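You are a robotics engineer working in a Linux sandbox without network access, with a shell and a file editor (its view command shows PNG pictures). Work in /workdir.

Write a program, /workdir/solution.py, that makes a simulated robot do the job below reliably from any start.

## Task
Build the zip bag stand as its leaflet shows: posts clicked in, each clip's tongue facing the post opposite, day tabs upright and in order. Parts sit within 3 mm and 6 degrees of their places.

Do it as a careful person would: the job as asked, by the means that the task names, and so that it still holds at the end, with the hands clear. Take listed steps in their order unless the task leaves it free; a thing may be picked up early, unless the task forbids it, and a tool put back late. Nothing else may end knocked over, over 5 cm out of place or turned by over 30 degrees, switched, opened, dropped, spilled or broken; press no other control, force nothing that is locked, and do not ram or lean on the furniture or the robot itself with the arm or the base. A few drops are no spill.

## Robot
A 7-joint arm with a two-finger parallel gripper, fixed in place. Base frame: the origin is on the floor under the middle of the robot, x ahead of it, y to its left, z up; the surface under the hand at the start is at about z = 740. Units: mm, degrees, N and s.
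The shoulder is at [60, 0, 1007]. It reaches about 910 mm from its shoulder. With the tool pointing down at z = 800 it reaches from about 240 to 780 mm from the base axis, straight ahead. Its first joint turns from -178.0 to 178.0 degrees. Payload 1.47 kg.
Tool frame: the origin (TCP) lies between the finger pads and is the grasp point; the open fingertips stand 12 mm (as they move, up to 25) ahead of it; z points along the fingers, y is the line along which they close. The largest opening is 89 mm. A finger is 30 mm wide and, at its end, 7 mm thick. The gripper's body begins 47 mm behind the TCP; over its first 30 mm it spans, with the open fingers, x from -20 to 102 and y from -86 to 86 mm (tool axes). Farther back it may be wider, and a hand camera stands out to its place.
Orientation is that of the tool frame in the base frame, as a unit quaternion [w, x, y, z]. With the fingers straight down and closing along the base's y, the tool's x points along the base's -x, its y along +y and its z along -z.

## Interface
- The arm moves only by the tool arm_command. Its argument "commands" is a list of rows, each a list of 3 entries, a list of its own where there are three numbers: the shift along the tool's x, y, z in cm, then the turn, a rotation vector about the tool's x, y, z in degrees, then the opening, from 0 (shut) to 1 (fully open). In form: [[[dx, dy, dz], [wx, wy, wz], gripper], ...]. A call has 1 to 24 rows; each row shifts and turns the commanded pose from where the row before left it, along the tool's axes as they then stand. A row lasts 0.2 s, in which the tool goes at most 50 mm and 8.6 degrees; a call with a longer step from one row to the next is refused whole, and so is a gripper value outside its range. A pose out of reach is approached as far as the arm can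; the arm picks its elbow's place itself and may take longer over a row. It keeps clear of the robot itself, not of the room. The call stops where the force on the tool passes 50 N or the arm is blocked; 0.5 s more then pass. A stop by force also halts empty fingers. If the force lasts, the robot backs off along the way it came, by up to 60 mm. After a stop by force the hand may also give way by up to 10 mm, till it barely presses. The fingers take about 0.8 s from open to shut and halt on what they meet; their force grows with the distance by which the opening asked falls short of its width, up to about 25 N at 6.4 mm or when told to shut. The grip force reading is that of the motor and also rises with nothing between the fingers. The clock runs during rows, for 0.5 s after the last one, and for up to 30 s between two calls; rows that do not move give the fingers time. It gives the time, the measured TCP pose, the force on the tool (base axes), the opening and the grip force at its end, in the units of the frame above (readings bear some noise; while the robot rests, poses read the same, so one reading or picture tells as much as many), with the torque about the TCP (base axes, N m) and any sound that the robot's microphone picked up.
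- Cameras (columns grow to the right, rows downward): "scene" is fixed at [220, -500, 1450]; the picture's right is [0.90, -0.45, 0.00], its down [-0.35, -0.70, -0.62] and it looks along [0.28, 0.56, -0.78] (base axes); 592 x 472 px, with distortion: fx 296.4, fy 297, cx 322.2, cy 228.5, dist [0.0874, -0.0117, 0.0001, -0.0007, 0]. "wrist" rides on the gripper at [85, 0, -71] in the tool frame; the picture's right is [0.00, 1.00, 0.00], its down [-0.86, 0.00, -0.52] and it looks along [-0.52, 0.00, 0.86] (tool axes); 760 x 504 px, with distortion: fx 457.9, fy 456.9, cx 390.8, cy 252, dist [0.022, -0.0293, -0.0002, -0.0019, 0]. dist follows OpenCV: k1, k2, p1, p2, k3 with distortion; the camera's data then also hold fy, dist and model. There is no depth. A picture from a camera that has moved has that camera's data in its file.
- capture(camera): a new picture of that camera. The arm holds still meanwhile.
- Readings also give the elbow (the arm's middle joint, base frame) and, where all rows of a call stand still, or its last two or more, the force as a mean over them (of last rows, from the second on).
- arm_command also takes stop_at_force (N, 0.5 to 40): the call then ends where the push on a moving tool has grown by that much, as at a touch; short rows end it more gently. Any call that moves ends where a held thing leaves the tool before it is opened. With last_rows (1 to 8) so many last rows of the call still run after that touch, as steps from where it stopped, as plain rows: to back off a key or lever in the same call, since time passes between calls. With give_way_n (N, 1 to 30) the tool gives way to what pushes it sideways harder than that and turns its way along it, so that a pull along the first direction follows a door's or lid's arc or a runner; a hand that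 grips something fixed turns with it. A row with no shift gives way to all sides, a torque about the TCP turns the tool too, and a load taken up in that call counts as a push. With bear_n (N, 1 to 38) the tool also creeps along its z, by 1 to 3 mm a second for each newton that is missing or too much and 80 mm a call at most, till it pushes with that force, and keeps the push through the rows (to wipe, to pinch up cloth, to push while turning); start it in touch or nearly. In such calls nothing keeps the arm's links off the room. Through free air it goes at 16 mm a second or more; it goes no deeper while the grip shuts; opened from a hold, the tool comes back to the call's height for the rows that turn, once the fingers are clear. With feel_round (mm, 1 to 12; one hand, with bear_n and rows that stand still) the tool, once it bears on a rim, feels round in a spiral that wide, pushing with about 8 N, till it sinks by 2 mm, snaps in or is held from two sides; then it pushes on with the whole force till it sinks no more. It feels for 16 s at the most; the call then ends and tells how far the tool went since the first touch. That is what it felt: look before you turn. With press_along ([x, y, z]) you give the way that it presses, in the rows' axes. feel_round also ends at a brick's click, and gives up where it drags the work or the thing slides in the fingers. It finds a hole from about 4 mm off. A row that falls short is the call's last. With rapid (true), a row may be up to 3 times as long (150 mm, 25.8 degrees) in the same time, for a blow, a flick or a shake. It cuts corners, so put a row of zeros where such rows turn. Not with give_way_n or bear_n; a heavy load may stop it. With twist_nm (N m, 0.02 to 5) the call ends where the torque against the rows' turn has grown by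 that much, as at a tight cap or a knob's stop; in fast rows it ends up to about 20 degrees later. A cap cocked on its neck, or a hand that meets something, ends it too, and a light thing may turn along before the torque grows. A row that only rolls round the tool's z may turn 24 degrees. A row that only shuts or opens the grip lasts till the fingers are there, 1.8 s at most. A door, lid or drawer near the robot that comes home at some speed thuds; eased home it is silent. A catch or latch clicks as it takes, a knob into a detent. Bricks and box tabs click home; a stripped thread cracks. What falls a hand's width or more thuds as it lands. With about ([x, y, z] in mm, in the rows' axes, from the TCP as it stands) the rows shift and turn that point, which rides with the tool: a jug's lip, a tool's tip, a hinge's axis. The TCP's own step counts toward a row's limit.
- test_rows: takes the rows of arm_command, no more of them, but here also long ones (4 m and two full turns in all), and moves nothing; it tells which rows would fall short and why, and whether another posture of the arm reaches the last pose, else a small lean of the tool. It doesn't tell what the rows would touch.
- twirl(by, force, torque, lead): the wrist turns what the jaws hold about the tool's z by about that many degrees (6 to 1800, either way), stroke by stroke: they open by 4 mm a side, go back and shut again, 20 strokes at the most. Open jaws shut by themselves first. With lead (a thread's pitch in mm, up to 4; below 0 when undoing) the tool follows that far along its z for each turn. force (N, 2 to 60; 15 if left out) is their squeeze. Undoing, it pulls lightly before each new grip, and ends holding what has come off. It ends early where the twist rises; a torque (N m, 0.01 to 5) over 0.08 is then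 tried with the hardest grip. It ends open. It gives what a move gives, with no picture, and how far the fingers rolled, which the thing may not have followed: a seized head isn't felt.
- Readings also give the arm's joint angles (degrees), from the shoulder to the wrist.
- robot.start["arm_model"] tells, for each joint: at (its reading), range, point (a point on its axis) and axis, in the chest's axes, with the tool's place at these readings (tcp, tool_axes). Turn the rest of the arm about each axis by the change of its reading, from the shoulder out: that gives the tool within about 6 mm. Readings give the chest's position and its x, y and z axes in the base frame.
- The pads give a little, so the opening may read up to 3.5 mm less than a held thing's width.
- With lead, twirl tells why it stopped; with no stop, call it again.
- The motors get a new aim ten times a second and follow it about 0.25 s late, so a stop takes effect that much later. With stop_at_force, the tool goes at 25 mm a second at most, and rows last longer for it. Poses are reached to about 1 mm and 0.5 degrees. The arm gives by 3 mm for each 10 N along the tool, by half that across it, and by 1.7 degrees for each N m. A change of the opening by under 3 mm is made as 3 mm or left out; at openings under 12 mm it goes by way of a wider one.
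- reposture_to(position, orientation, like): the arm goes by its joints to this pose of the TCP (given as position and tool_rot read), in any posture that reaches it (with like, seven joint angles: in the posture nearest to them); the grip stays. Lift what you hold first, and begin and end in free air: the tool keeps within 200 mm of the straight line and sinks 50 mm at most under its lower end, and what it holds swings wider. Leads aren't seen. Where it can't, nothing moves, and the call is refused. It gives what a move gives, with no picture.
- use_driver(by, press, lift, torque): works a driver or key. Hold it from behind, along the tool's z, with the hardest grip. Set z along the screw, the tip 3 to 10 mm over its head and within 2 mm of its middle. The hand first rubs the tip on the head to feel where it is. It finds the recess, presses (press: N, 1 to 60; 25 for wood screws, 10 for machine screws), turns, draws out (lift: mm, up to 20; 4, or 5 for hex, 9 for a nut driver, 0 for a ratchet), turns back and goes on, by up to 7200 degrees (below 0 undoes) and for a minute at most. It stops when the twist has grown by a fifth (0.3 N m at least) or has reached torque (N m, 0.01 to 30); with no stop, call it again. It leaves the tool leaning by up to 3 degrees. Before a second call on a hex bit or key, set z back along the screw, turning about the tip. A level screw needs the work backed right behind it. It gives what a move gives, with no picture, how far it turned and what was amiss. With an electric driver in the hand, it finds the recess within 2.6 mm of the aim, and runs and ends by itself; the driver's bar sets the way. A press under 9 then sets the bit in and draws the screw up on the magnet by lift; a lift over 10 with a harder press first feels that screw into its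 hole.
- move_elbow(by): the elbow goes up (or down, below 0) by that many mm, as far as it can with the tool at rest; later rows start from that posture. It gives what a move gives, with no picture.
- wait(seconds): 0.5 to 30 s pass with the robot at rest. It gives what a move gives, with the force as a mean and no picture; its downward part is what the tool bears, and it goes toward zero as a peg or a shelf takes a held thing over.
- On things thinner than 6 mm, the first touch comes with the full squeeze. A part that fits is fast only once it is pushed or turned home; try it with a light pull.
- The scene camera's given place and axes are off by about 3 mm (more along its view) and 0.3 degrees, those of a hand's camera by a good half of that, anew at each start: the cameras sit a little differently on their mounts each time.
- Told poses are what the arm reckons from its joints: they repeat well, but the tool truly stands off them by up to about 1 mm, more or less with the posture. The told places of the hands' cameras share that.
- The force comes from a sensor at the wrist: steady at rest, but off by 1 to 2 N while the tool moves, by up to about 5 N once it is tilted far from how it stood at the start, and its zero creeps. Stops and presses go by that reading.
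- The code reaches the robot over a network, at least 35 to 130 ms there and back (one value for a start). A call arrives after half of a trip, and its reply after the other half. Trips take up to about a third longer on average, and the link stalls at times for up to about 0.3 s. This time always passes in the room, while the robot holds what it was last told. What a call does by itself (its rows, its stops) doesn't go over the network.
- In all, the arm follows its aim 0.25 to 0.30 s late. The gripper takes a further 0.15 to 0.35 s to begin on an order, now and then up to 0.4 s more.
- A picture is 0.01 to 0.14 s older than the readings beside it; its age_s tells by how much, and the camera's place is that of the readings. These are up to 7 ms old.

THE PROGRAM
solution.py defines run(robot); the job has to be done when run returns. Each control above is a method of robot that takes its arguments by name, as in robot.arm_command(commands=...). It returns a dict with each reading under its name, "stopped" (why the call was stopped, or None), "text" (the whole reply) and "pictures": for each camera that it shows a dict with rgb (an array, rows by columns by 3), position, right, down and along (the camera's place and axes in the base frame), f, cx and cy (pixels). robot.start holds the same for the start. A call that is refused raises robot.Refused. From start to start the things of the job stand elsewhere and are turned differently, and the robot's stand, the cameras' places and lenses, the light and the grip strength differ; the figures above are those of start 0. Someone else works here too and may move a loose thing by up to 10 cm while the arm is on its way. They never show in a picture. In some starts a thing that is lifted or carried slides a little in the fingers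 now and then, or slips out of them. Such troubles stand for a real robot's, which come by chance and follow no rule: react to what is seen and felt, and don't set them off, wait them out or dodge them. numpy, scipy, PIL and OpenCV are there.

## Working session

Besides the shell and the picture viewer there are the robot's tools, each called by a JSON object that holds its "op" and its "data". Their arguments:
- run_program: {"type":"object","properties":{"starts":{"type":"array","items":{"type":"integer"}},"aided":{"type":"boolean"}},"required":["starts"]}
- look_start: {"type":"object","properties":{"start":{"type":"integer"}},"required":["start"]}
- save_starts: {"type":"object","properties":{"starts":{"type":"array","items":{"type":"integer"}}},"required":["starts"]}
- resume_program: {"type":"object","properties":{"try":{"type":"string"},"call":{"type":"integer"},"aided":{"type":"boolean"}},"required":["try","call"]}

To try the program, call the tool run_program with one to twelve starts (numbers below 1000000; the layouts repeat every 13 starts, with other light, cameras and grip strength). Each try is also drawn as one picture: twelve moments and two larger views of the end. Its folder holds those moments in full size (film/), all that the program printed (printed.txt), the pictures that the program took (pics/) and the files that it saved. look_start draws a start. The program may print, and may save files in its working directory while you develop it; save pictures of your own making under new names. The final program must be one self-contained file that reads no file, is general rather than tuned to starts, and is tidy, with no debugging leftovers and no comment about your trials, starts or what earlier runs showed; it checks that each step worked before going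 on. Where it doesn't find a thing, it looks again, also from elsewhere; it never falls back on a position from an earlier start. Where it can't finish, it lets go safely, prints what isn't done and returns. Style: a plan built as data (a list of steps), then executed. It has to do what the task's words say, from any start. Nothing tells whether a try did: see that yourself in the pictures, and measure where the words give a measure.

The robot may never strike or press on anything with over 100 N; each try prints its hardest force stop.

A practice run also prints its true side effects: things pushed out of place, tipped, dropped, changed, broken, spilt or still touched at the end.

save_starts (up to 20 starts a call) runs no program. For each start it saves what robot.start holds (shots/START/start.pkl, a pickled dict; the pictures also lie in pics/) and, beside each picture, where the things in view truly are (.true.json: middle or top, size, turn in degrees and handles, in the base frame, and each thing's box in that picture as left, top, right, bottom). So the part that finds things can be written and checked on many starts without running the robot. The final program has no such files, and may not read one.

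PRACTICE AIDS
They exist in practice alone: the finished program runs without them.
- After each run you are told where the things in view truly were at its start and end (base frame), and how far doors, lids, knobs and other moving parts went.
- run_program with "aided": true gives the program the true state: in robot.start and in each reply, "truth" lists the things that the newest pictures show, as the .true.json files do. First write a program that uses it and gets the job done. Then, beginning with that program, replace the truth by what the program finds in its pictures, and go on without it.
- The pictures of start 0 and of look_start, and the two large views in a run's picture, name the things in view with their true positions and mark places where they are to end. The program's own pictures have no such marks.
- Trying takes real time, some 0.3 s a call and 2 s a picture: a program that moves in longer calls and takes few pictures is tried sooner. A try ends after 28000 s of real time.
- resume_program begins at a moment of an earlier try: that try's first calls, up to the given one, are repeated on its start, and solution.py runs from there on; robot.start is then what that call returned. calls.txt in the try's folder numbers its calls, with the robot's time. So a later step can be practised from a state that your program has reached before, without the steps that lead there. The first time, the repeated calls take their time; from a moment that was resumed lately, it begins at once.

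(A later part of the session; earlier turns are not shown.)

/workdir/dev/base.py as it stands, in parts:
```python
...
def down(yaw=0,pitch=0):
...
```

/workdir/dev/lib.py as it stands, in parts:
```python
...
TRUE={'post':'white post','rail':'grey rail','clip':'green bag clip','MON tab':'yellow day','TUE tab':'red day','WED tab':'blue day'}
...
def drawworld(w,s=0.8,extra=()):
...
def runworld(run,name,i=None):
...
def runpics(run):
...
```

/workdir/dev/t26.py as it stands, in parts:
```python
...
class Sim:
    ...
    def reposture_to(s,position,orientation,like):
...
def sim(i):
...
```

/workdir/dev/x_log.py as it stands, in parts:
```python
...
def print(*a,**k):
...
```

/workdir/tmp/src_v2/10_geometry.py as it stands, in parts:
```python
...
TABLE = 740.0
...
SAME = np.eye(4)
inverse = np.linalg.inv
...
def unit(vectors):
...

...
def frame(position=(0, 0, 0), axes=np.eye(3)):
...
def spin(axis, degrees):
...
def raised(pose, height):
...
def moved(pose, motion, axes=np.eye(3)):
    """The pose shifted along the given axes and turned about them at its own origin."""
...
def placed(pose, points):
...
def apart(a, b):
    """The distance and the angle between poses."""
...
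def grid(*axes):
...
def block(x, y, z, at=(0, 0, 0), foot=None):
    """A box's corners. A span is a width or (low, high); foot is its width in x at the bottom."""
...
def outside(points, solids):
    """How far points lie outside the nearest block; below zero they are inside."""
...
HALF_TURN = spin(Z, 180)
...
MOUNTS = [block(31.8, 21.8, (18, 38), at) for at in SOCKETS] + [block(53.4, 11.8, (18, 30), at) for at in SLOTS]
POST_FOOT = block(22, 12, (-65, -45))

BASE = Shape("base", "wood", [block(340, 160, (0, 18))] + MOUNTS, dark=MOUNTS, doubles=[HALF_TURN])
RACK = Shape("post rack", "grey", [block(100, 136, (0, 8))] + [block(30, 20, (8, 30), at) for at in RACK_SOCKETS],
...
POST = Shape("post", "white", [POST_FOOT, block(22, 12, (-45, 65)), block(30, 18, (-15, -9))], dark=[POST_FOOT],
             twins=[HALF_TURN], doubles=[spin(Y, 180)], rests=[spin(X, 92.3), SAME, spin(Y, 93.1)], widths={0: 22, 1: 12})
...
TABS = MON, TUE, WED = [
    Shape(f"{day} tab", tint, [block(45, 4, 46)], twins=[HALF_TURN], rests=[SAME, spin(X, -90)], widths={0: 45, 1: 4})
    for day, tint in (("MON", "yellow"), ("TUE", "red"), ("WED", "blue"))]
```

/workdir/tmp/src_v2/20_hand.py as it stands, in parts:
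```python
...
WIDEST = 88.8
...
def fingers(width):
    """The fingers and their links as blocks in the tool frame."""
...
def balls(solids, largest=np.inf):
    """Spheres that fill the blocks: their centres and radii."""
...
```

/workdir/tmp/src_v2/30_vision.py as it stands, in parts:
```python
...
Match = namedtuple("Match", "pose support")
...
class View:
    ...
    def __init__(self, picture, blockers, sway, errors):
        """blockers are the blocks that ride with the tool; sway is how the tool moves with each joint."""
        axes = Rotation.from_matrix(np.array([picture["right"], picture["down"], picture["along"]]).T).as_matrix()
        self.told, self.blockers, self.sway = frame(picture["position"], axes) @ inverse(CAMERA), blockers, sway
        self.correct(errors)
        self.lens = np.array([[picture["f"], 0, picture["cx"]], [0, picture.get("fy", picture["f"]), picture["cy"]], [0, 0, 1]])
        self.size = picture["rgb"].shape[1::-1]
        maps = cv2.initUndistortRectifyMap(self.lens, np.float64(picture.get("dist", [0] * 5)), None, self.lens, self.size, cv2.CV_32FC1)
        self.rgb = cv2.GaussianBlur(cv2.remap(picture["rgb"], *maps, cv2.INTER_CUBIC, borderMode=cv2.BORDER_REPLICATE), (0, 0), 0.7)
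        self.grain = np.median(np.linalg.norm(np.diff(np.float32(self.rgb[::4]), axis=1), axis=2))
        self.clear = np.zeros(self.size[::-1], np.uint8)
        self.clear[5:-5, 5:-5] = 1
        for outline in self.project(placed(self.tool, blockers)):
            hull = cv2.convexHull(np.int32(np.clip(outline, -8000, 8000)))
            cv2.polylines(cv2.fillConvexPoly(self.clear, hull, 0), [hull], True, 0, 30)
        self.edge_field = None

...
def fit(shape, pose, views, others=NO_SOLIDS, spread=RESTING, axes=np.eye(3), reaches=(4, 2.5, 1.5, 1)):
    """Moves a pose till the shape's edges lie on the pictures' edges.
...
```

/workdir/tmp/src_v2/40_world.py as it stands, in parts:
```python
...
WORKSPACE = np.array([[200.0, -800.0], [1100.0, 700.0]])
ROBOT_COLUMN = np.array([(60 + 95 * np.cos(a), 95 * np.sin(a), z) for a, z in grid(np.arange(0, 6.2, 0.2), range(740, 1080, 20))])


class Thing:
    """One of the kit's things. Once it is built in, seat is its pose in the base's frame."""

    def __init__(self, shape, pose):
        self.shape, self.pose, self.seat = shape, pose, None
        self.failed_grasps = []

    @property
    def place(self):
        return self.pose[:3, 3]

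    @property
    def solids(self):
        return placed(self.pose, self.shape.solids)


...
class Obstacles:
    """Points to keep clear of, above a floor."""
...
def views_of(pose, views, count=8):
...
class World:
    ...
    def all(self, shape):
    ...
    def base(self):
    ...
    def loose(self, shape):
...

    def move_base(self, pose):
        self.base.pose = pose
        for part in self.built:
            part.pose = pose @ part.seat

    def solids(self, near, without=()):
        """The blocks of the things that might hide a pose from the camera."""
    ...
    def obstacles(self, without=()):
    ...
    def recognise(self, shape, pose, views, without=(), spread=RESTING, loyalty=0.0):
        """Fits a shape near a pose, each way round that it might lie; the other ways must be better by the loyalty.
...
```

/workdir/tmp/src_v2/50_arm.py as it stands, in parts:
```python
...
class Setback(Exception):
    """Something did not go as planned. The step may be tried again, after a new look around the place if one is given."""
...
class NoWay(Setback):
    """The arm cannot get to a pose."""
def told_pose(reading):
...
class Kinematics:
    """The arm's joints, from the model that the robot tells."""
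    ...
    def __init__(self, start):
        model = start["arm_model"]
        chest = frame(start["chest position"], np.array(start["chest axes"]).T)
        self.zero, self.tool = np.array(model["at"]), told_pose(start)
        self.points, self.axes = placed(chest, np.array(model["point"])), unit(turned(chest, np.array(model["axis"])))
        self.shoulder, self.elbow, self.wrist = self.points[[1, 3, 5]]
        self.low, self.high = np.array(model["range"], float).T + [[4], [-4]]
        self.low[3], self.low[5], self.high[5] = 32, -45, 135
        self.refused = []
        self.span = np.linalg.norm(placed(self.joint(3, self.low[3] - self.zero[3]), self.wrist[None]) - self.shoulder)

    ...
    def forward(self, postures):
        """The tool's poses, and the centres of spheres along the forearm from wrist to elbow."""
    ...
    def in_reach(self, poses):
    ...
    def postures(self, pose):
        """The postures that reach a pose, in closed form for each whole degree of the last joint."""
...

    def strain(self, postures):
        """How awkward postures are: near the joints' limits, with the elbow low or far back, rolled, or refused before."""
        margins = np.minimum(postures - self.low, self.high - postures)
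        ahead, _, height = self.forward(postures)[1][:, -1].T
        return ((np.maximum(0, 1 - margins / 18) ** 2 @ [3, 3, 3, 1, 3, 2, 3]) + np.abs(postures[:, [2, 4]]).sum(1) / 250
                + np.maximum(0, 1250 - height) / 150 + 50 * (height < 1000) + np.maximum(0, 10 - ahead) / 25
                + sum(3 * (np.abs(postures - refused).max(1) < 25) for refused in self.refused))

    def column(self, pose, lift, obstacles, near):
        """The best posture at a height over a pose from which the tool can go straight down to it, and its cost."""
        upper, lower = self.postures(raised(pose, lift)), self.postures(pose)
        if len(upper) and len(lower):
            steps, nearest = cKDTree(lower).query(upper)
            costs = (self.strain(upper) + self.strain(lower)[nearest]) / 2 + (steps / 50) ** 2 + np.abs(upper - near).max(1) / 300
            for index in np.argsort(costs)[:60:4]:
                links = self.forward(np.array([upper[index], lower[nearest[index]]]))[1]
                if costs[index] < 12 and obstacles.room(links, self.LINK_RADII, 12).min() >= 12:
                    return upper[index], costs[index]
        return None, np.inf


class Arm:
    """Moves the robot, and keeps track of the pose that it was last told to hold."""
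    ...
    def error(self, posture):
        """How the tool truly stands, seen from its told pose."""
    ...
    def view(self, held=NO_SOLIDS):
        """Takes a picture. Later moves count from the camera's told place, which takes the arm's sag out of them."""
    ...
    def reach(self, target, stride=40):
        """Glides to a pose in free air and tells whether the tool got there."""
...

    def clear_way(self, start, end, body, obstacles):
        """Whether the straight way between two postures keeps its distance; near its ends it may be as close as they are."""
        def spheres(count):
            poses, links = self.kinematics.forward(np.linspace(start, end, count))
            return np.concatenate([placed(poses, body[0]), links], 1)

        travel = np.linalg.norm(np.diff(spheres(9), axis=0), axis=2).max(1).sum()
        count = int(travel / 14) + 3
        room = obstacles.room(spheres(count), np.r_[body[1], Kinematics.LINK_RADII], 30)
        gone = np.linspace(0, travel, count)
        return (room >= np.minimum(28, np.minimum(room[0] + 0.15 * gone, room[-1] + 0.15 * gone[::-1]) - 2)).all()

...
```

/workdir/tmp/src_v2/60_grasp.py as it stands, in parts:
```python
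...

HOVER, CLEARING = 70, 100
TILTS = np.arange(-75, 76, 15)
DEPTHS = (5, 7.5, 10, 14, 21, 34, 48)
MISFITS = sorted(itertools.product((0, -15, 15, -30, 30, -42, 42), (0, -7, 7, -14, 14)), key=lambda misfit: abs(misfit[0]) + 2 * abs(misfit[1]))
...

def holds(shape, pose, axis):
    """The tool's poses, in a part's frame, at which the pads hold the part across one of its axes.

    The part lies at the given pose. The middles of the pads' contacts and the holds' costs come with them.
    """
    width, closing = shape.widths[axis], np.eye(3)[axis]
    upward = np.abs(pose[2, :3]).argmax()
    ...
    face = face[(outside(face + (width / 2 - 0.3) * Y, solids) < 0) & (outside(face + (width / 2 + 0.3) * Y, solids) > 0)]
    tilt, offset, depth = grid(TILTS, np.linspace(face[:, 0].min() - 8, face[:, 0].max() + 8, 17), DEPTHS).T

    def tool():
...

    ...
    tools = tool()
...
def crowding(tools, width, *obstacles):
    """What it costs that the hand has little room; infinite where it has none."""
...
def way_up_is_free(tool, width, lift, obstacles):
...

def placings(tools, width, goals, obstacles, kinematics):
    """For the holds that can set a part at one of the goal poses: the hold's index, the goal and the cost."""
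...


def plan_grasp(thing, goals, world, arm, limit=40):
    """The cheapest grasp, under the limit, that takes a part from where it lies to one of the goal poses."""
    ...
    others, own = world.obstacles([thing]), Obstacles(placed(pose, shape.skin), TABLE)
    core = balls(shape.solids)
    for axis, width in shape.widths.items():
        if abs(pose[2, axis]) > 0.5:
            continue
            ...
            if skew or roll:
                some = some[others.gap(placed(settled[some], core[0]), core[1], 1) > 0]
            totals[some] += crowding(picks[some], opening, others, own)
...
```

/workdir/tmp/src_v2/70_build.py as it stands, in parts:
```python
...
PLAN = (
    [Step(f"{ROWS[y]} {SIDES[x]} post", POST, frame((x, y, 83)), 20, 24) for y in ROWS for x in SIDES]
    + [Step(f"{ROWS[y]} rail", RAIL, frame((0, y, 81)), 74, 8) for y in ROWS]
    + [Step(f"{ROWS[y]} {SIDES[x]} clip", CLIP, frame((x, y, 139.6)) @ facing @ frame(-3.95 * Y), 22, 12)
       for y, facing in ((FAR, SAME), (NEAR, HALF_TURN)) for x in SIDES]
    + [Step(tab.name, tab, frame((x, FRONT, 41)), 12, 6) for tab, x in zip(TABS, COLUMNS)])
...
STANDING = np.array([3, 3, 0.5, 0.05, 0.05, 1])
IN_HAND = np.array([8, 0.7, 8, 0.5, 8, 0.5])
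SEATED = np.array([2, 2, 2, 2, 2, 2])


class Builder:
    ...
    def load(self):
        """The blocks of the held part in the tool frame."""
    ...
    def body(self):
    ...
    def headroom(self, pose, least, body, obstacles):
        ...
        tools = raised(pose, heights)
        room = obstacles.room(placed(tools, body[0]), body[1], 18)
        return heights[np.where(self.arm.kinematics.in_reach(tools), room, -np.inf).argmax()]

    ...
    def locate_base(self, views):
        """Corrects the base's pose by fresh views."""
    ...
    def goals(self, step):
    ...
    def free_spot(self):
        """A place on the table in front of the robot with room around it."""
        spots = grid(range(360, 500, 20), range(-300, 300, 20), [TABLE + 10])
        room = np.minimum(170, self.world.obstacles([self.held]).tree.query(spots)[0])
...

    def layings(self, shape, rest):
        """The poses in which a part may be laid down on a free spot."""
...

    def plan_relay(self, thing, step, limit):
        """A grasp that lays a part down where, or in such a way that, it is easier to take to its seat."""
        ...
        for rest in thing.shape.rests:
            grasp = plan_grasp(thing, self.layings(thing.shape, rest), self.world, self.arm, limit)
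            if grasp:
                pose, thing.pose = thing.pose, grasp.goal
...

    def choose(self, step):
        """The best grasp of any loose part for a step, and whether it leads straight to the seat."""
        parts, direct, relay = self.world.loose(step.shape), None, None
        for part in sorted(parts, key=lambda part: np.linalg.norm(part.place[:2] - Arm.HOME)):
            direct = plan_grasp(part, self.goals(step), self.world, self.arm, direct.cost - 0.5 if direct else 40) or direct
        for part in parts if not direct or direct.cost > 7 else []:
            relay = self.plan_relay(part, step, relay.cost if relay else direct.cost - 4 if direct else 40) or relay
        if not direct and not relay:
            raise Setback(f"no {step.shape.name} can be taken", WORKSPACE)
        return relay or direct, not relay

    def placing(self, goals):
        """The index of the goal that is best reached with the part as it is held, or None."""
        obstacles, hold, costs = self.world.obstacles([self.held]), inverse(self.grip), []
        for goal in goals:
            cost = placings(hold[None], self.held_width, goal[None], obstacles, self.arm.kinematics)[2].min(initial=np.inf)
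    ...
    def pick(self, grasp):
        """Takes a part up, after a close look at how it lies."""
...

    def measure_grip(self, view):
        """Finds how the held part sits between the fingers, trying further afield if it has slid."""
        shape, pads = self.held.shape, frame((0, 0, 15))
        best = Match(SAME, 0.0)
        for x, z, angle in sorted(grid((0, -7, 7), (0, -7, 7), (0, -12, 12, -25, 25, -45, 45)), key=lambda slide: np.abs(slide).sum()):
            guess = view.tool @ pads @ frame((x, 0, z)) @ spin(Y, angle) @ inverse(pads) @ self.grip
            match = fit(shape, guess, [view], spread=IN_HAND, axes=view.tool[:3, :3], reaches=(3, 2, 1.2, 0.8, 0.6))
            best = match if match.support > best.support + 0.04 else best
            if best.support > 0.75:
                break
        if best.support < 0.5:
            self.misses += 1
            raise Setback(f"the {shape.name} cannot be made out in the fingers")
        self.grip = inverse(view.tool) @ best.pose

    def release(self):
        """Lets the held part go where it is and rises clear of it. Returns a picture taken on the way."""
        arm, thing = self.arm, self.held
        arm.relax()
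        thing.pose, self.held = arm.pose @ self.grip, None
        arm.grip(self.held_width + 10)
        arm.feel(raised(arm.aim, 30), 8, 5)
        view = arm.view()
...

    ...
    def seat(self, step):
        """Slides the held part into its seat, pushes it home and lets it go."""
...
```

```bash
cd /workdir; python3 - <<'E'
import re
def sub(f,a,b,n=1):
    s=open(f).read(); assert s.count(a)>=1,(f,a); open(f,'w').write(s.replace(a,b,n))
def between(f,a,b,new):
    s=open(f).read(); i=s.index(a); j=s.index(b,i) if b else len(s); open(f,'w').write(s[:i]+new+s[j:])
W='src/40_world.py'; A='src/50_arm.py'; B='src/70_build.py'
between(W,'ROBOT_COLUMN = ','\n\n\nclass Thing','''MAST = np.array([-100.0, 170.0])
ROBOT_BODY = np.array([(x + radius * np.cos(a), y + radius * np.sin(a), z)
                       for x, y, radius, top in ((60, 0, 95, 1080), (*MAST, 70, 1560))
                       for a, z in grid(np.arange(0, 6.2, 0.2), range(740, top, 20))])''')
sub(W,'ROBOT_COLUMN','ROBOT_BODY')
sub(A,'''self.low[3], self.low[5], self.high[5] = 32, -45, 135
        self.refused = []''','''self.low[3], self.high[3], self.low[5], self.high[5] = 30, 166, -45, 135
        self.missed = []''')
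between(A,'    def strain','    def column','''    def strain(self, postures):
        """How awkward postures are: near the joints' limits, rolled, missed before, or with the elbow ill placed."""
        margins = np.minimum(postures - self.low, self.high - postures)
        elbow = self.forward(postures)[1][:, -1]
        return (np.maximum(0, 1 - margins / 18) ** 2 @ [3, 3, 3, 2, 3, 2, 3] + np.abs(postures[:, [2, 4]]).sum(1) / 250
                + sum(2 * (np.abs(postures - missed).max(1) < 20) for missed in self.missed[-6:])
                + np.maximum(0, 1250 - elbow[:, 2]) / 150 + 50 * (elbow[:, 2] < 1000) + np.maximum(0, 10 - elbow[:, 0]) / 25
                + np.maximum(0, 210 - np.linalg.norm(elbow[:, :2] - MAST, axis=1)) / 25)

''')
between(A,'    def clear_way',None,'''    def room(self, postures, body, obstacles):
        """How much room the hand's spheres and the forearm have in each posture."""
        poses, links = self.kinematics.forward(postures)
        return obstacles.room(np.concatenate([placed(poses, body[0]), links], -2), np.r_[body[1], Kinematics.LINK_RADII], 30)

    def clear_way(self, start, end, body, obstacles, margin):
        """Whether the straight way between two postures keeps a margin; near its ends it may be as close as they are."""
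        poses, links = self.kinematics.forward(np.linspace(start, end, 9))
        length = np.linalg.norm(np.diff(np.concatenate([placed(poses, body[0]), links], 1), axis=0), axis=2).max(1).sum()
        count = int(length / 12) + 3
        room, growth = self.room(np.linspace(start, end, count), body, obstacles), 0.1 * np.linspace(0, length, count) - 3
        return (room >= np.minimum(margin, np.minimum(room[0] + growth, room[-1] + growth[::-1]))).all()

    def waypoints(self, posture, body, obstacles):
        """Postures with room to spare above a posture and towards the middle of the workspace."""
        pose = self.kinematics.forward(posture)[0]
        inward = np.r_[unit(self.HOME - pose[:2, 3]), 0]
        for up, back in ((60, 0), (130, 0), (10, 60), (50, 50), (30, 140), (120, 110), (220, 60), (200, 220)):
            options = self.kinematics.postures(frame(up * Z + back * inward) @ pose)
            if len(options):
                option = options[(np.linalg.norm(options - posture, axis=1) + 10 * self.kinematics.strain(options)).argmin()]
                if self.room(option, body, obstacles) > 16:
                    yield option

    def route(self, goal, body, obstacles):
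        """The shortest chain of postures from here to the goal whose legs are all clear, by the widest margin that serves."""
        start = self.joints
        if self.clear_way(start, goal, body, obstacles, 28):
            return [goal]
        nodes = [node for near in (start, goal, (start + goal) / 2) for node in self.waypoints(near, body, obstacles)]
        nodes = np.array([start, goal] + nodes)
        for margin in (28, 16, 8):
            lengths = np.linalg.norm((nodes[:, None] - nodes) * [1.5, 2, 1, 1.5, 0.7, 1, 0.4], axis=2) + 15
            checked = set()
            while (previous := csgraph.dijkstra(lengths, indices=0, return_predecessors=True)[1])[1] >= 0:
                path = [1]
                while path[0] != 0:
                    path.insert(0, previous[path[0]])
                for leg in zip(path, path[1:]):
                    if leg not in checked and not self.clear_way(*nodes[list(leg)], body, obstacles, margin):
                        lengths[leg] = lengths[leg[::-1]] = 0
                        break
                    checked.add(leg)
                else:
                    return list(nodes[path[1:]])
        raise NoWay("there is no clear way")

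    def follow(self, start, end):
        """Goes from one posture to another by the joints, and tells whether it got there.

        The way is halved where the tool would swing wide, sink or sway, or where the robot refuses it.
        """
        poses = self.kinematics.forward(np.linspace(start, end, 13))[0]
        places, pointing = poses[:, :3, 3], poses[:, :3, 2]
        swing = np.linalg.norm(places - np.linspace(places[0], places[-1], 13), axis=1).max()
        sway = np.ptp(np.degrees(np.arccos(np.clip(pointing @ pointing[[0, -1]].T, -1, 1))).sum(1))
        short = np.abs(end - start).max() < 12
        if short or (swing < 110 and sway < 14 and places[:, 2].min() > places[[0, -1], 2].min() - 25):
            jumped = self.jump(poses[-1], end)
            if jumped or short:
                return (jumped or self.reach(poses[-1], 15)) and np.abs(self.joints - end).max() < 25
        return self.follow(start, (start + end) / 2) and self.follow((start + end) / 2, end)

    def jump(self, target, posture):
        """Has the robot go to a pose by its joints, and tells whether it agreed to."""
        target = target @ inverse(self.error(posture))
        quaternion = np.roll(Rotation.from_matrix(target[:3, :3]).as_quat(), 1)
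        try:
            self.reading = self.robot.reposture_to(position=target[:3, 3].tolist(), orientation=quaternion.tolist(),
                                                   like=posture.tolist())
        except self.robot.Refused:
            return False
        self.told_aim = told_pose(self.reading) if self.reading["stopped"] else target
        if self.reading["stopped"]:
            raise Setback(self.reading["stopped"], self.pose[:3, 3])
        return True

    def travel(self, pose, lift, body, obstacles):
        """Goes by the joints and around the obstacles to a height over a pose, from where it can go straight down."""
        for _ in range(4):
            posture, _ = self.kinematics.column(pose, lift, obstacles, self.joints)
            if posture is None:
                raise NoWay("the place is out of reach")
            path = [self.joints] + self.route(posture, body, obstacles)
            if all(self.follow(*leg) for leg in zip(path, path[1:])):
                return
            if self.reading["stopped"]:
                raise Setback(self.reading["stopped"], self.pose[:3, 3])
            self.kinematics.missed.append(posture)
        raise NoWay("the arm finds no way there")
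''')
sub(B,'room = obstacles.room(placed(tools, body[0]), body[1], 18)','room = obstacles.room(placed(tools, body[0]), body[1], 26)')
sub(B,'grid(range(360, 500, 20)','grid(range(380, 520, 20)')
sub('dev/lib.py','ROBOT_COLUMN','ROBOT_BODY')
E
cd dev; (python3 t26.py 0 2 3 4 5 6 > ../tmp/a.txt 2>&1 & python3 t26.py 8 10 7 9 11 12 1 > ../tmp/b.txt 2>&1; wait); cat ../tmp/a.txt ../tmp/b.txt | grep -v "^   .* cost [0-7]\." | cut -c1-170
```

```text
0 cpu 42 jumps 81 limit hits 0 q4 [ 35 154] q6 [-32 114]
2 cpu 56 jumps 72 limit hits 0 q4 [ 31 153] q6 [-42 103]
3 cpu 48 jumps 67 limit hits 0 q4 [ 38 155] q6 [-33  91]
   front right post FAIL in choose: no post can be taken [array([829., -36., 750.])]
4 cpu 44 jumps 78 limit hits 2 q4 [ 36 156] q6 [-44  94]
5 cpu 59 jumps 78 limit hits 0 q4 [ 34 160] q6 [-41 106]
6 cpu 68 jumps 91 limit hits 0 q4 [ 40 153] q6 [-26  96]
   front right post RELAY at [899. 134.] cost 10.1 tilt 43/43 open 78/22 q [43 15 18] [147 -51  53] jumps 5 (2.3+0.6s)
8 cpu 38 jumps 76 limit hits 0 q4 [ 31 153] q6 [-8 98]
10 cpu 57 jumps 78 limit hits 0 q4 [ 30 164] q6 [-44 122]
   front left post RELAY at [552. 212.] cost -0.3 tilt 3/2 open 36/22 q [111   0  40] [153  -3  21] jumps 3 (7.8+0.5s)
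7 cpu 64 jumps 76 limit hits 0 q4 [ 39 162] q6 [-36 104]
9 cpu 40 jumps 72 limit hits 2 q4 [ 41 150] q6 [-11  94]
11 cpu 50 jumps 75 limit hits 0 q4 [ 34 146] q6 [-30 108]
   front right post  at [854. 231.] cost 10.8 tilt 47/45 open 76/22 q [42 -2 32] [ 121 -149   -4] jumps 6 (1.9+0.9s)
12 cpu 44 jumps 76 limit hits 0 q4 [ 44 153] q6 [-21  94]
1 cpu 55 jumps 76 limit hits 0 q4 [ 30 155] q6 [-36 114]
   front right post  at [830. 261.] cost 8.1 tilt 32/60 open 76/22 q [39 13 41] [142 140  35] jumps 4 (2.2+0.5s)
```

```bash
cd /workdir/dev; cat > t29.py <<'E'
from t26 import *
b,r=sim(3); w=b.world
t=min(w.all(POST),key=lambda t:np.linalg.norm(t.place-[829,-36,750])); print(t.pose)
im=drawworld(w,2.5); u=int((650+36)*2.5); v=int((1100-829)*2.5); im=im[v-300:v+300,u-400:u+400]
V=runviews if 0 else None
F=sorted(glob.glob('/workdir/runs/010_start3/pics/*_wrist.png'))
best=min(F[1:],key=lambda f:np.linalg.norm(np.array(json.load(open(f[:-4]+'.json'))['position'][:2])-t.place[:2]))
p=cv2.resize(cv2.imread(best),(800,530))
cv2.imwrite('/workdir/tmp/a.png',np.vstack([im,p]))
E
python3 t29.py
```

```text
[[  0.81   0.02   0.58 828.75]
 [  0.59  -0.02  -0.81 -35.65]
 [ -0.     1.    -0.03 750.34]
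 [  0.     0.     0.     1.  ]]
```

View /workdir/tmp/a.png

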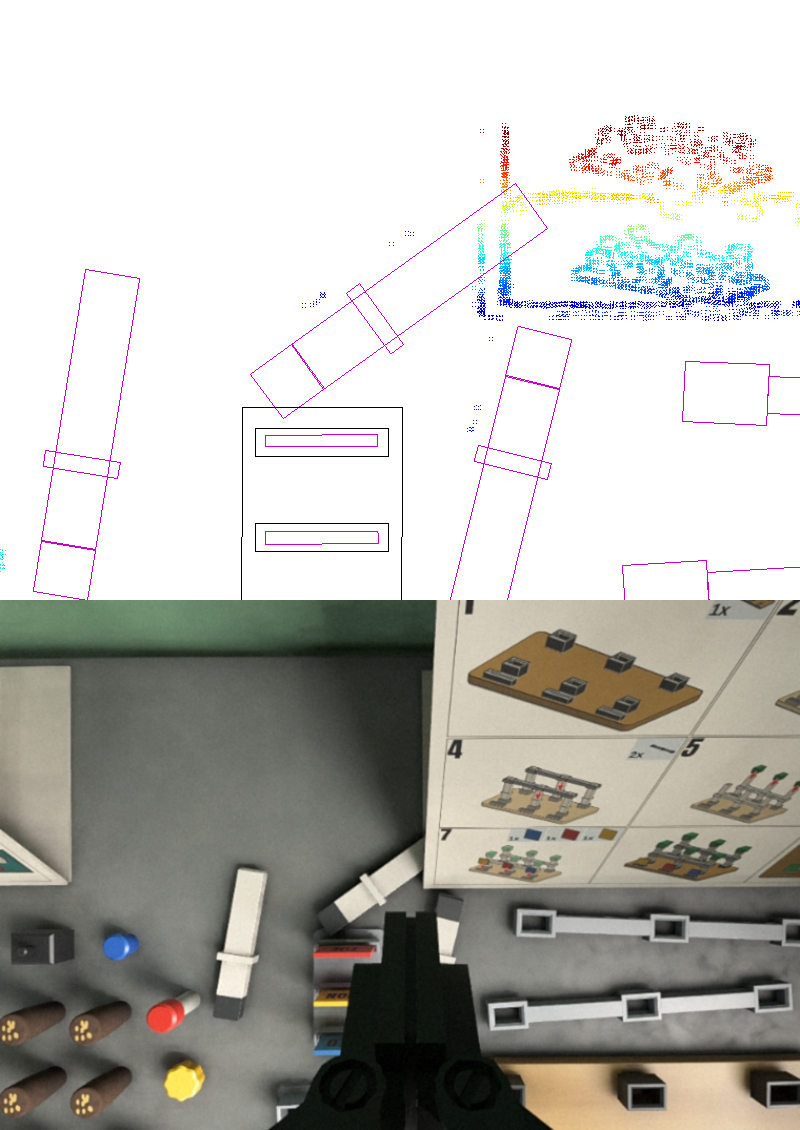

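```bash
cd /workdir/dev; cat > t29.py <<'E'
from t26 import *
b,r=sim(3); w=b.world; K=b.arm.kinematics
t=min(w.all(POST),key=lambda t:np.linalg.norm(t.place-[829,-36,750]))
w.things=[x for x in w.things if x.shape is not POST or x is t]
pose=t.pose; others=w.obstacles([t]); own=Obstacles(placed(pose,POST.skin),TABLE)
tools,contacts,hc=holds(POST,pose,0); print(len(tools))
res=[]
for (skew,roll),gap in itertools.product(MISFITS,(7,3)):
    opening=22/np.cos(np.radians(skew))+36*np.tan(np.radians(abs(skew)))+14*np.tan(np.radians(abs(roll)))+2*gap
    piv=frame(placed(pose,contacts)); settled=piv@spin(Z,skew)@spin(np.cross(pose[:3,0],Z),roll)@inverse(piv)@pose; picks=settled@tools
    tips=np.vstack([fingers(22)[:2],fingers(min(opening,WIDEST))[:2]]).reshape(-1,3)
    rise=np.maximum(0,TABLE+1.3-placed(picks,tips)[...,2].min(1)); picks=raised(picks,rise)
    c=crowding(picks,opening,others,own); ok=np.isfinite(c)&(rise<6)
    reach=K.in_reach(raised(picks,HOVER)); core=balls(POST.solids); free=others.gap(placed(settled,core[0]),core[1],1)>0
    up=np.array([ok[i] and way_up_is_free(picks[i],opening,HOVER,others) for i in range(len(picks))])
    if ok.any():
        print(skew,roll,gap,'room',ok.sum(),'reach',(ok&reach).sum(),'settle',(ok&free).sum(),'up',up.sum(),'all',(up&reach&free).sum())
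        for i in np.nonzero(ok)[0][:3]: print('    ',picks[i,:3,3].round(),picks[i,:3,2].round(2),picks[i,:3,0].round(2),c[i].round(1),hc[i].round(1),contacts[i].round(),K.in_reach(picks[i]),reach[i],free[i],up[i])
E
python3 t29.py | head -70
```

```text
585
0 0 7 room 3 reach 2 settle 0 up 3 all 0
     [833. -41. 777.] [ 0.27 -0.39 -0.88] [-0.52  0.71 -0.47] 3.4 7.2 [0. 3. 8.] True True False True
     [812. -12. 777.] [-0.17  0.23 -0.96] [-0.56  0.78  0.29] 3.4 1.3 [  0.   3. -31.] False False False True
     [833. -41. 777.] [ 0.27 -0.39 -0.88] [ 0.52 -0.71  0.47] 3.4 2.7 [0. 3. 8.] True True False True
0 0 3 room 2 reach 0 settle 0 up 2 all 0
     [835. -44. 775.] [-0.02  0.02 -1.  ] [-0.58  0.81  0.03] 2.7 0.7 [ 0.  3. 10.] False False False True
     [807.  -5. 777.] [-0.17  0.23 -0.96] [-0.56  0.78  0.29] 3.4 1.5 [  0.   3. -40.] False False False True
0 -7 7 room 4 reach 2 settle 0 up 4 all 0
     [832. -35. 776.] [ 0.33 -0.61 -0.72] [-0.5   0.54 -0.68] 2.2 556.9 [0. 3. 7.] True True False True
     [835. -39. 777.] [ 0.19 -0.45 -0.87] [-0.56  0.68 -0.47] 2.2 7.2 [0. 3. 8.] False False False True
     [832. -35. 776.] [ 0.33 -0.61 -0.72] [ 0.5  -0.54  0.68] 2.2 3.2 [0. 3. 7.] True True False True
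0 7 3 room 1 reach 0 settle 0 up 1 all 0
     [810. -14. 777.] [-0.08  0.3  -0.95] [-0.59  0.76  0.29] 3.5 1.3 [  0.   3. -31.] False False False True
-15 0 7 room 34 reach 0 settle 0 up 34 all 0
     [841. -50. 773.] [ 0.24 -0.64 -0.73] [-0.26  0.68 -0.68] 1.8 959.4 [ 0.  2. 25.] False False False True
     [841. -50. 772.] [ 0.24 -0.64 -0.73] [-0.26  0.68 -0.68] 2.7 1496.3 [ 0.  2. 25.] False False False True
     [838. -48. 777.] [ 0.17 -0.44 -0.88] [-0.31  0.82 -0.47] 0.0 7.2 [ 0.  3. 17.] False False False True
-15 0 3 room 15 reach 0 settle 0 up 15 all 0
     [838. -48. 777.] [ 0.17 -0.44 -0.88] [-0.31  0.82 -0.47] 1.9 7.2 [ 0.  3. 17.] False False False True
     [839. -48. 774.] [ 0.17 -0.44 -0.88] [-0.31  0.82 -0.47] 2.8 6.3 [ 0.  2. 18.] False False False True
     [833. -41. 777.] [ 0.17 -0.44 -0.88] [-0.31  0.82 -0.47] 1.7 7.2 [0. 3. 8.] False False False True
15 0 7 room 9 reach 7 settle 0 up 9 all 0
     [828. -38. 776.] [ 0.53 -0.43 -0.73] [-0.57  0.46 -0.68] 1.5 556.9 [0. 3. 7.] True True False True
     [853. -70. 776.] [ 0.36 -0.3  -0.88] [-0.68  0.56 -0.47] 3.2 7.6 [ 0.  3. 44.] True True False True
     [808.  -7. 777.] [-0.03  0.02 -1.  ] [-0.77  0.63  0.03] 3.3 1.1 [  0.   3. -37.] False False False True
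15 0 3 room 7 reach 5 settle 0 up 6 all 0
     [828. -38. 776.] [ 0.53 -0.43 -0.73] [-0.57  0.46 -0.68] 3.5 556.9 [0. 3. 7.] True True False True
     [808.  -7. 777.] [-0.03  0.02 -1.  ] [-0.77  0.63  0.03] 3.0 1.1 [  0.   3. -37.] False False False True
     [812. -12. 777.] [-0.23  0.18 -0.96] [-0.74  0.61  0.29] 3.3 1.3 [  0.   3. -31.] False False False True
0 -14 7 room 6 reach 2 settle 0 up 6 all 0
     [834. -33. 776.] [ 0.26 -0.66 -0.71] [-0.56  0.49 -0.66] 3.0 556.9 [0. 3. 7.] False True False True
     [809.   1. 777.] [-0.06 -0.33 -0.94] [-0.62  0.76 -0.22] 3.0 2.1 [  0.   3. -41.] False False False True
     [808.   1. 774.] [-0.06 -0.33 -0.94] [-0.62  0.76 -0.22] 3.5 1.5 [  0.   2. -40.] False False False True
0 14 7 room 2 reach 2 settle 0 up 2 all 0
     [828. -44. 776.] [ 0.45 -0.26 -0.86] [-0.42  0.78 -0.46] 3.1 7.2 [0. 3. 8.] True True False True
     [828. -44. 776.] [ 0.45 -0.26 -0.86] [ 0.42 -0.78  0.46] 3.1 2.7 [0. 3. 8.] True True False True
-15 -7 7 room 35 reach 0 settle 0 up 35 all 0
     [844. -49. 773.] [ 0.16 -0.67 -0.72] [-0.34  0.65 -0.68] 1.4 959.4 [ 0.  2. 25.] False False False True
     [844. -50. 772.] [ 0.16 -0.67 -0.72] [-0.34  0.65 -0.68] 1.5 1496.3 [ 0.  2. 25.] False False False True
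     [839. -42. 773.] [ 0.16 -0.67 -0.72] [-0.34  0.65 -0.68] 2.2 959.3 [ 0.  2. 16.] False False False True
-15 -7 3 room 19 reach 0 settle 0 up 19 all 0
     [839. -42. 773.] [ 0.16 -0.67 -0.72] [-0.34  0.65 -0.68] 3.0 959.3 [ 0.  2. 16.] False False False True
     [839. -42. 772.] [ 0.16 -0.67 -0.72] [-0.34  0.65 -0.68] 3.1 1533.4 [ 0.  2. 17.] False False False True
     [834. -35. 776.] [ 0.16 -0.67 -0.72] [-0.34  0.65 -0.68] 3.4 556.9 [0. 3. 7.] False False False True
-15 7 7 room 36 reach 16 settle 0 up 36 all 0
     [839. -51. 773.] [ 0.32 -0.61 -0.72] [-0.18  0.71 -0.68] 2.6 959.4 [ 0.  2. 25.] True True False True
     [839. -51. 772.] [ 0.32 -0.61 -0.72] [-0.18  0.71 -0.68] 3.4 1496.3 [ 0.  2. 25.] True True False True
     [841. -56. 774.] [ 0.27 -0.4  -0.87] [-0.26  0.84 -0.47] 3.5 6.4 [ 0.  2. 27.] True True False True
-15 7 3 room 20 reach 8 settle 0 up 20 all 0
     [836. -49. 777.] [ 0.27 -0.4  -0.87] [-0.26  0.84 -0.47] 1.6 7.2 [ 0.  3. 17.] True True False True
     [836. -49. 774.] [ 0.27 -0.4  -0.87] [-0.26  0.84 -0.47] 2.5 6.3 [ 0.  2. 18.] True True False True
     [836. -48. 772.] [ 0.27 -0.4  -0.87] [-0.26  0.84 -0.47] 3.4 6.6 [ 0.  2. 19.] True True False True
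15 -7 7 room 9 reach 5 settle 0 up 9 all 0
     [830. -35. 776.] [ 0.47 -0.5  -0.72] [-0.62  0.39 -0.68] 1.1 556.9 [0. 3. 7.] True True False True
     [810.  -5. 776.] [-0.1  -0.08 -0.99] [-0.77  0.63  0.03] 3.6 1.1 [  0.   3. -37.] False False False True
     [814. -10. 777.] [-0.3   0.09 -0.95] [-0.72  0.63  0.29] 3.3 1.3 [  0.   3. -31.] False False False True
15 -7 3 room 8 reach 0 settle 0 up 8 all 0
     [810.  -5. 776.] [-0.1  -0.08 -0.99] [-0.77  0.63  0.03] 1.6 1.1 [  0.   3. -37.] False False False True
     [810.  -5. 774.] [-0.1  -0.08 -0.99] [-0.77  0.63  0.03] 1.8 1.0 [  0.   2. -37.] False False False True
     [810.  -5. 772.] [-0.1  -0.08 -0.99] [-0.77  0.63  0.03] 2.2 0.8 [  0.   1. -37.] False False False True
15 7 7 room 3 reach 3 settle 0 up 3 all 0
     [827. -40. 776.] [ 0.59 -0.37 -0.72] [-0.51  0.52 -0.68] 2.9 556.9 [0. 3. 7.] True True False True
     [848. -69. 773.] [ 0.59 -0.37 -0.72] [ 0.51 -0.52  0.68] 3.5 2.0 [ 0.  2. 43.] True True False True
     [827. -40. 776.] [ 0.59 -0.37 -0.72] [ 0.51 -0.52  0.68] 2.1 3.2 [0. 3. 7.] True True False True
15 7 3 room 7 reach 6 settle 0 up 7 all 0
     [851. -73. 776.] [ 0.43 -0.22 -0.87] [-0.65  0.6  -0.47] 3.0 7.6 [ 0.  3. 44.] True True False True
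     [851. -73. 773.] [ 0.43 -0.22 -0.87] [-0.65  0.6  -0.47] 2.8 6.9 [ 0.  2. 45.] True True False True
     [851. -73. 772.] [ 0.43 -0.22 -0.87] [-0.65  0.6  -0.47] 3.0 6.9 [ 0.  2. 46.] True True False True
-30 0 7 room 68 reach 0 settle 0 up 64 all 0Traceback (most recent call last):
  File "/workdir/dev/t29.py", line 18, in <module>
    for i in np.nonzero(ok)[0][:3]: print('    ',picks[i,:3,3].round(),picks[i,:3,2].round(2),picks[i,:3,0].round(2),c[i].round(1),hc[i].round(1),contacts[i].round(),K.in_reach(picks[i]),reach[i],free[i],up[i])
                                    ~~~~~^^^^^^^^^^^^^^^^^^^^^^^^^^^^^^^^^^^^^^^^^^^^^^^^^^^^^^^^^^^^^^^^^^^^^^^^^^^^^^^^^^^^^^^^^^^^^^^^^^^^^^^^^^^^^^^^^^^^^^^^^^^^^^^^^^^^^^^^^^^^^^^^^^^^^^^^^^^^^^^^^^^^^^^^^
BrokenPipeError: [Errno 32] Broken pipe
```

```bash
cd /workdir/dev; cat > t29.py <<'E'
from t26 import *
b,r=sim(3); w=b.world; K=b.arm.kinematics
t=min(w.all(POST),key=lambda t:np.linalg.norm(t.place-[829,-36,750]))
w.things=[x for x in w.things if x.shape is not POST or x is t]
_c=K.column
def col(pose,lift,ob,near):
    o=_c(pose,lift,ob,near)
    if pose[0,3]>780:
        u,l=K.postures(raised(pose,lift)),K.postures(pose)
        print('col',pose[:3,3].round(),pose[:3,2],len(u),len(l),K.strain(u).min(initial=99).round(1),K.strain(l).min(initial=99).round(1),o)
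    return o
K.column=col
for rest in POST.rests:
    g=plan_grasp(t,b.layings(POST,rest),w,b.arm,40); print('rest',g and (g.cost,g.pick[:3,3]))
    if g:
        p,t.pose=t.pose,g.goal; o=plan_grasp(t,b.goals(PLAN[5]),w,b.arm); t.pose=p; print('onward',o and o.cost)
E
python3 t29.py | head -40
```

```text
rest None
rest None
rest None
```

```bash
cd /workdir/dev; cat > t29.py <<'E'
from t26 import *
b,r=sim(3); w=b.world; K=b.arm.kinematics
t=min(w.all(POST),key=lambda t:np.linalg.norm(t.place-[829,-36,750]))
w.things=[x for x in w.things if x.shape is not POST or x is t]
pose=t.pose; others=w.obstacles([t]); own=Obstacles(placed(pose,POST.skin),TABLE)
tools,contacts,hc=holds(POST,pose,0); picks=pose@tools
hold,goal,pc=placings(tools,22,b.layings(POST,POST.rests[0]),others,K)
c=crowding(picks,36,others,own); c2=crowding(picks,22,others)
for i in np.nonzero(np.isfinite(c))[0]: print(i,picks[i,:3,3],c[i],c2[i],hc[i],pc[hold==i], placed(picks[i],fingers(22)[:2].reshape(-1,3))[:,2].min(),K.in_reach(raised(picks[i],HOVER)))
print(placed(pose,POST.corners)[:,2].min())
cl=w.clutter; l=placed(inverse(pose),cl); print(cl[(np.abs(l)<[30,25,75]).all(1)][::6].round())
E
python3 t29.py | head -60
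```

```text
69 [832.56 -40.8  777.02] 3.350738328225342 inf 7.159625324692184 [0.06 0.06 0.06 0.06] 747.8728147851093 True
184 [811.93 -12.2  776.99] 3.3583537497770752 3.364885812480801 1.3031644950428625 [0.01 0.01 0.01 0.01] 748.6989441948408 False
374 [832.56 -40.8  777.02] 3.350738328225342 inf 2.7375436852503707 [0.06 0.06 0.06 0.06] 747.8728147851093 True
741.5707808478834
[[827. -77. 755.]
 [835. -78. 771.]
 [824. -68. 748.]
 [835. -77. 768.]
 [836. -77. 768.]
 [834. -79. 765.]
 [828. -69. 755.]
 [835. -79. 771.]
 [827. -68. 759.]
 [829. -69. 759.]
 [836. -77. 771.]
 [835. -77. 768.]
 [826. -69. 752.]
 [828. -70. 755.]
 [838. -80. 771.]
 [831. -78. 765.]
 [829. -78. 758.]
 [826. -82. 755.]
 [829. -68. 752.]
 [827. -80. 755.]
 [832. -80. 768.]
 [827. -66. 748.]
 [828. -78. 755.]
 [828. -80. 755.]
 [830.  -5. 748.]
 [826.   2. 748.]]
```

```bash
cd /workdir; cat > dev/ed.py <<'E'
def sub(f,a,b,n=1):
    s=open(f).read(); assert s.count(a)>=1,(f,a); open(f,'w').write(s.replace(a,b,n))
def between(f,a,b,new):
    s=open(f).read(); i=s.index(a); j=s.index(b,i) if b else len(s); open(f,'w').write(s[:i]+new+s[j:])
G,H,V,W,A,P,B=['/workdir/src/%s.py'%n for n in '10_geometry 20_hand 30_vision 40_world 50_arm 60_grasp 70_build'.split()]
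E
cd dev; python3 - <<'E'
from ed import *
sub(P,'''    core = balls(shape.solids)
''','''    centres, radii = balls(shape.solids)
    free = others.tree.query(placed(pose, centres))[0] > radii + 2
''')
sub(P,'others.gap(placed(settled[some], core[0]), core[1], 1) > 0]','others.gap(placed(settled[some], centres[free]), radii[free], 1) > 0]')
E
cat > t29.py <<'E'
from t26 import *
b,r=sim(3); w=b.world; K=b.arm.kinematics
t=min(w.all(POST),key=lambda t:np.linalg.norm(t.place-[829,-36,750]))
w.things=[x for x in w.things if x.shape is not POST or x is t]; p0=t.pose; rng=np.random.default_rng(0)
for k in range(6):
    t.pose=moved(p0,rng.normal(0,1,6)*[.7,.7,.5,.2,.2,.5]*(k>0))
    try:
        g,d=b.choose(PLAN[5]); print(d,g.cost,g.pick[:3,3],g.pick[:3,2],g.pick[:3,0],g.opening,Rotation.from_matrix((g.pick@inverse(g.hold)@inverse(t.pose))[:3,:3]).as_rotvec(degrees=True))
    except Setback as e: print(e)
E
python3 t29.py
```

```text
no post can be taken
False 9.920908478511045 [832.64 -34.18 775.79] [ 0.33 -0.61 -0.72] [ 0.49 -0.54  0.68] 37.71898385264066 [-4.1   5.68 -0.  ]
False 10.264225452298728 [830.11 -35.05 775.52] [ 0.33 -0.61 -0.72] [ 0.49 -0.54  0.68] 37.71898385264066 [-4.08  5.69  0.  ]
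False 7.827091760944385 [832.81 -40.18 776.94] [ 0.28 -0.38 -0.88] [ 0.52 -0.71  0.47] 36.0 [-0. -0. -0.]
no post can be taken
no post can be taken
```

```bash
cd /workdir/dev; python3 - <<'E'
from ed import *
sub(P,'''TILTS = np.arange(-75, 76, 15)
''','')
sub(P,'def holds(shape, pose, axis):','def holds(shape, pose, axis, fineness):')
sub(P,'''    tilt, offset, depth = grid(TILTS, np.linspace(face[:, 0].min() - 8, face[:, 0].max() + 8, 17), DEPTHS).T
''','''    offsets = np.linspace(face[:, 0].min() - 8, face[:, 0].max() + 8, 16 * fineness + 1)
    tilt, offset, depth = grid(np.linspace(-75, 75, 10 * fineness + 1), offsets, DEPTHS).T
''')
sub(P,'def plan_grasp(thing, goals, world, arm, limit=40):','def plan_grasp(thing, goals, world, arm, limit=40, fineness=1):')
sub(P,'holds(shape, pose, axis)\n','holds(shape, pose, axis, fineness)\n')
sub(B,'def plan_relay(self, thing, step, limit):','def plan_relay(self, thing, step, limit, fineness):')
sub(B,'self.world, self.arm, limit)\n            if grasp:','self.world, self.arm, limit, fineness)\n            if grasp:')
between(B,'    def choose','    def placing','''    def choose(self, step):
        """The best grasp of any loose part for a step, and whether it leads straight to the seat."""
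        world, direct, relay = self.world, None, None
        parts = sorted(world.loose(step.shape), key=lambda part: np.linalg.norm(part.place[:2] - Arm.HOME))
        in_the_way = [part for part in parts if outside(placed(part.pose, part.shape.skin) * [1, 1, 0], world.base.solids[:1] * [1, 1, 1e3] - 749e3 * Z).min() < 0]
        for some, fineness in ((in_the_way, 1), (parts, 1), (parts, 3)):
            for part in some:
                direct = plan_grasp(part, self.goals(step), world, self.arm, direct.cost - 0.5 if direct else 40, fineness) or direct
            for part in some if not direct or direct.cost > 7 else []:
                relay = self.plan_relay(part, step, relay.cost if relay else direct.cost - 4 if direct else 40, fineness) or relay
            if direct or relay:
                return relay or direct, not relay
        raise Setback(f"no {step.shape.name} can be taken", WORKSPACE)

''')
sub(B,'''[part for part in parts if outside(placed(part.pose, part.shape.skin) * [1, 1, 0], world.base.solids[:1] * [1, 1, 1e3] - 749e3 * Z).min() < 0]''','[part for part in parts if world.lies_on_base(part)]')
sub(W,'''    def move_base''','''    def lies_on_base(self, thing):
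        skin = placed(inverse(self.base.pose) @ thing.pose, thing.shape.skin)
        return (outside(skin * [1, 1, 0] + Z, BASE.solids[:1]) < 0).any()

    def move_base''')
E
sed -i 's/^    try:$/    t0=time.time()\n    try:/; s/g.opening,Rot/g.opening,round(time.time()-t0),Rot/' t29.py; /usr/bin/time -v python3 t29.py 2>&1 | grep -v "^\s" ; 
```

```text
bash: line 179: /usr/bin/time: No such file or directory
```

```bash
cd /workdir/dev; echo 'print(resource.getrusage(0).ru_maxrss/1e3)' >> t29.py; python3 t29.py
```

```text
False 4.695356554615491 [829.73 -36.87 777.1 ] [ 0.32 -0.45 -0.84] [ 0.49 -0.68  0.55] 36.0 9 [ 0. -0.  0.]
False 9.920908478511045 [832.64 -34.18 775.79] [ 0.33 -0.61 -0.72] [ 0.49 -0.54  0.68] 37.71898385264066 2 [-4.1   5.68 -0.  ]
False 10.264225452298728 [830.11 -35.05 775.52] [ 0.33 -0.61 -0.72] [ 0.49 -0.54  0.68] 37.71898385264066 2 [-4.08  5.69  0.  ]
False 7.827091760944385 [832.81 -40.18 776.94] [ 0.28 -0.38 -0.88] [ 0.52 -0.71  0.47] 36.0 2 [-0. -0. -0.]
False 4.903469153292522 [830.32 -36.71 776.74] [ 0.32 -0.45 -0.83] [ 0.49 -0.67  0.55] 36.0 8 [0. 0. 0.]
False 4.67906208521509 [829.04 -37.06 777.02] [ 0.32 -0.44 -0.84] [ 0.49 -0.68  0.55] 36.0 9 [ 0. -0.  0.]
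360.404
```

```bash
cd /workdir/dev; python3 - <<'E'
from ed import *
between(B,'    def choose','    def placing','''    def choose(self, step):
        """The best grasp of any loose part for a step, and whether it leads straight to the seat.

        Parts that lie on the base go first, and where all grasps are awkward they are sought more finely.
        """
        world, direct, relay, best = self.world, None, None, None
        parts = sorted(world.loose(step.shape), key=lambda part: np.linalg.norm(part.place[:2] - Arm.HOME))
        for some, fineness, good in ((list(filter(world.lies_on_base, parts)), 1, 20), (parts, 1, 7), (parts, 3, 0)):
            for part in some:
                limit = direct.cost - 0.5 if direct else COSTLIEST
                direct = plan_grasp(part, self.goals(step), world, self.arm, limit, fineness) or direct
            for part in some if not direct or direct.cost > 7 else []:
                limit = min(relay.cost if relay else COSTLIEST, direct.cost - 4 if direct else COSTLIEST)
                relay = self.plan_relay(part, step, limit, fineness) or relay
            best = relay if not direct or (relay and relay.cost < direct.cost - 4) else direct
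            if best and best.cost < good:
                break
        if not best:
            raise Setback(f"no {step.shape.name} can be taken", WORKSPACE)
        return best, best is direct

''')
sub(P,'limit=40','limit=COSTLIEST')
sub(P,'HOVER, CLEARING = 70, 100\n','HOVER, CLEARING = 70, 100\nCOSTLIEST = 40\n')

# tabs may lean in their slots
sub(G,'''twins=[HALF_TURN], rests=[SAME, spin(X, -90)], widths={0: 45, 1: 4})''','''twins=[HALF_TURN], doubles=TAB_LEANS,
          rests=[SAME, spin(X, -90)], widths={0: 45, 1: 4})''')
sub(G,'''POST_FOOT = block(22, 12, (-65, -45))
''','''POST_FOOT = block(22, 12, (-65, -45))
TAB_LEANS = frame(-23 * Z) @ spin(X, np.array([-8, 8])) @ frame(23 * Z)
''')

between(B,'    def measure_grip','    def release','''    def measure_grip(self, view):
        """Finds how the held part sits between the fingers, trying further afield if it has slid.

        The outline of a small part tells little of its turn, so that has to show clearly to be believed.
        """
        shape, pads, best = self.held.shape, frame((0, 0, 15)), Match(SAME, 0.0)
        slides = sorted(grid((0, -7, 7), (0, -7, 7), (0, -12, 12, -25, 25, -45, 45)), key=lambda slide: np.abs(slide).sum())
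        for x, z, angle in slides:
            firm = shape.radius < 50 and not angle
            guess = view.tool @ pads @ frame((x, 0, z)) @ spin(Y, angle) @ inverse(pads) @ self.grip
            match = fit(shape, guess, [view], spread=SLIDING if firm else IN_HAND, axes=view.tool[:3, :3],
                        reaches=(3, 2, 1.2, 0.8, 0.6))
            merit = match.support - (0.12 if shape.radius < 50 and angle else 0)
            best = Match(match.pose, merit) if merit > best.support + 0.04 else best
            if best.support > 0.72:
                break
        if best.support < 0.45:
            self.misses += 1
            raise Setback(f"the {shape.name} cannot be made out in the fingers")
        self.grip = inverse(view.tool) @ best.pose

''')
sub(B,'''IN_HAND = np.array([8, 0.7, 8, 0.5, 8, 0.5])
''','''IN_HAND = np.array([8, 0.7, 8, 0.5, 8, 0.5])
SLIDING = np.array([8, 0.7, 8, 0.05, 0.1, 0.05])
''')
E
cat > t30.py <<'E'
# tab lean check on release views
from lib import *
import re
for run in ['011_start0','012_start0','013_start1']:
    if not os.path.exists(f'/workdir/runs/{run}/caps.jsonl'): continue
    get=runpics(run); b=runworld(run,'end'); w=b.world
    C=[json.loads(l) for l in open(f'/workdir/runs/{run}/caps.jsonl')]
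    for c in C[-22:]:
        v=get(c['pic'])
        for step in PLAN[14:]:
            t=b.done.get(step.what); x=[x for x in c['truth'] or [] if TRUE[step.shape.name] in x['name']]
            if not t or not x or np.linalg.norm(t.place-x[0]['centre'])>6 or c['width']<50 and c['width']>30: continue
            if not views_of(t.pose,[v]): continue
            p0=w.base.pose.copy()
            try: b.locate_base([v])
            except Setback: print('nobase'); continue
            out=[]
            for sp in (SEATED,np.array([1,1,.3,.3,.3,1.5])):
                out.append([round(fit(t.shape,t.pose@d,[v],w.solids(t.pose,[t]),sp).support,2) for d in t.shape.doubles])
                m=w.recognise(t.shape,t.pose,[v],[t],sp,0.05); out.append(np.round(apart(m.pose,t.pose),1))
            print(run,c['pic'],round(c['width']),step.what,x[0]['tilt'],(x[0]['centre']-t.place).round(1),*out); w.move_base(p0)
E
python3 t30.py | cut -c1-200 | sed 's/np.float64//g' | head -70
```

```text
Traceback (most recent call last):
  File "/workdir/dev/t30.py", line 9, in <module>
    v=get(c['pic'])
  File "/workdir/dev/lib.py", line 84, in get
    v=View(loadpic(F[n]),fingers(C[n]['width']),K.sway(np.array(C[n]['joints'])),err); v.truth=C[n]['truth']; v.raw=loadpic(F[n])['rgb']; return v
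                   ~^^^
IndexError: list index out of range
```

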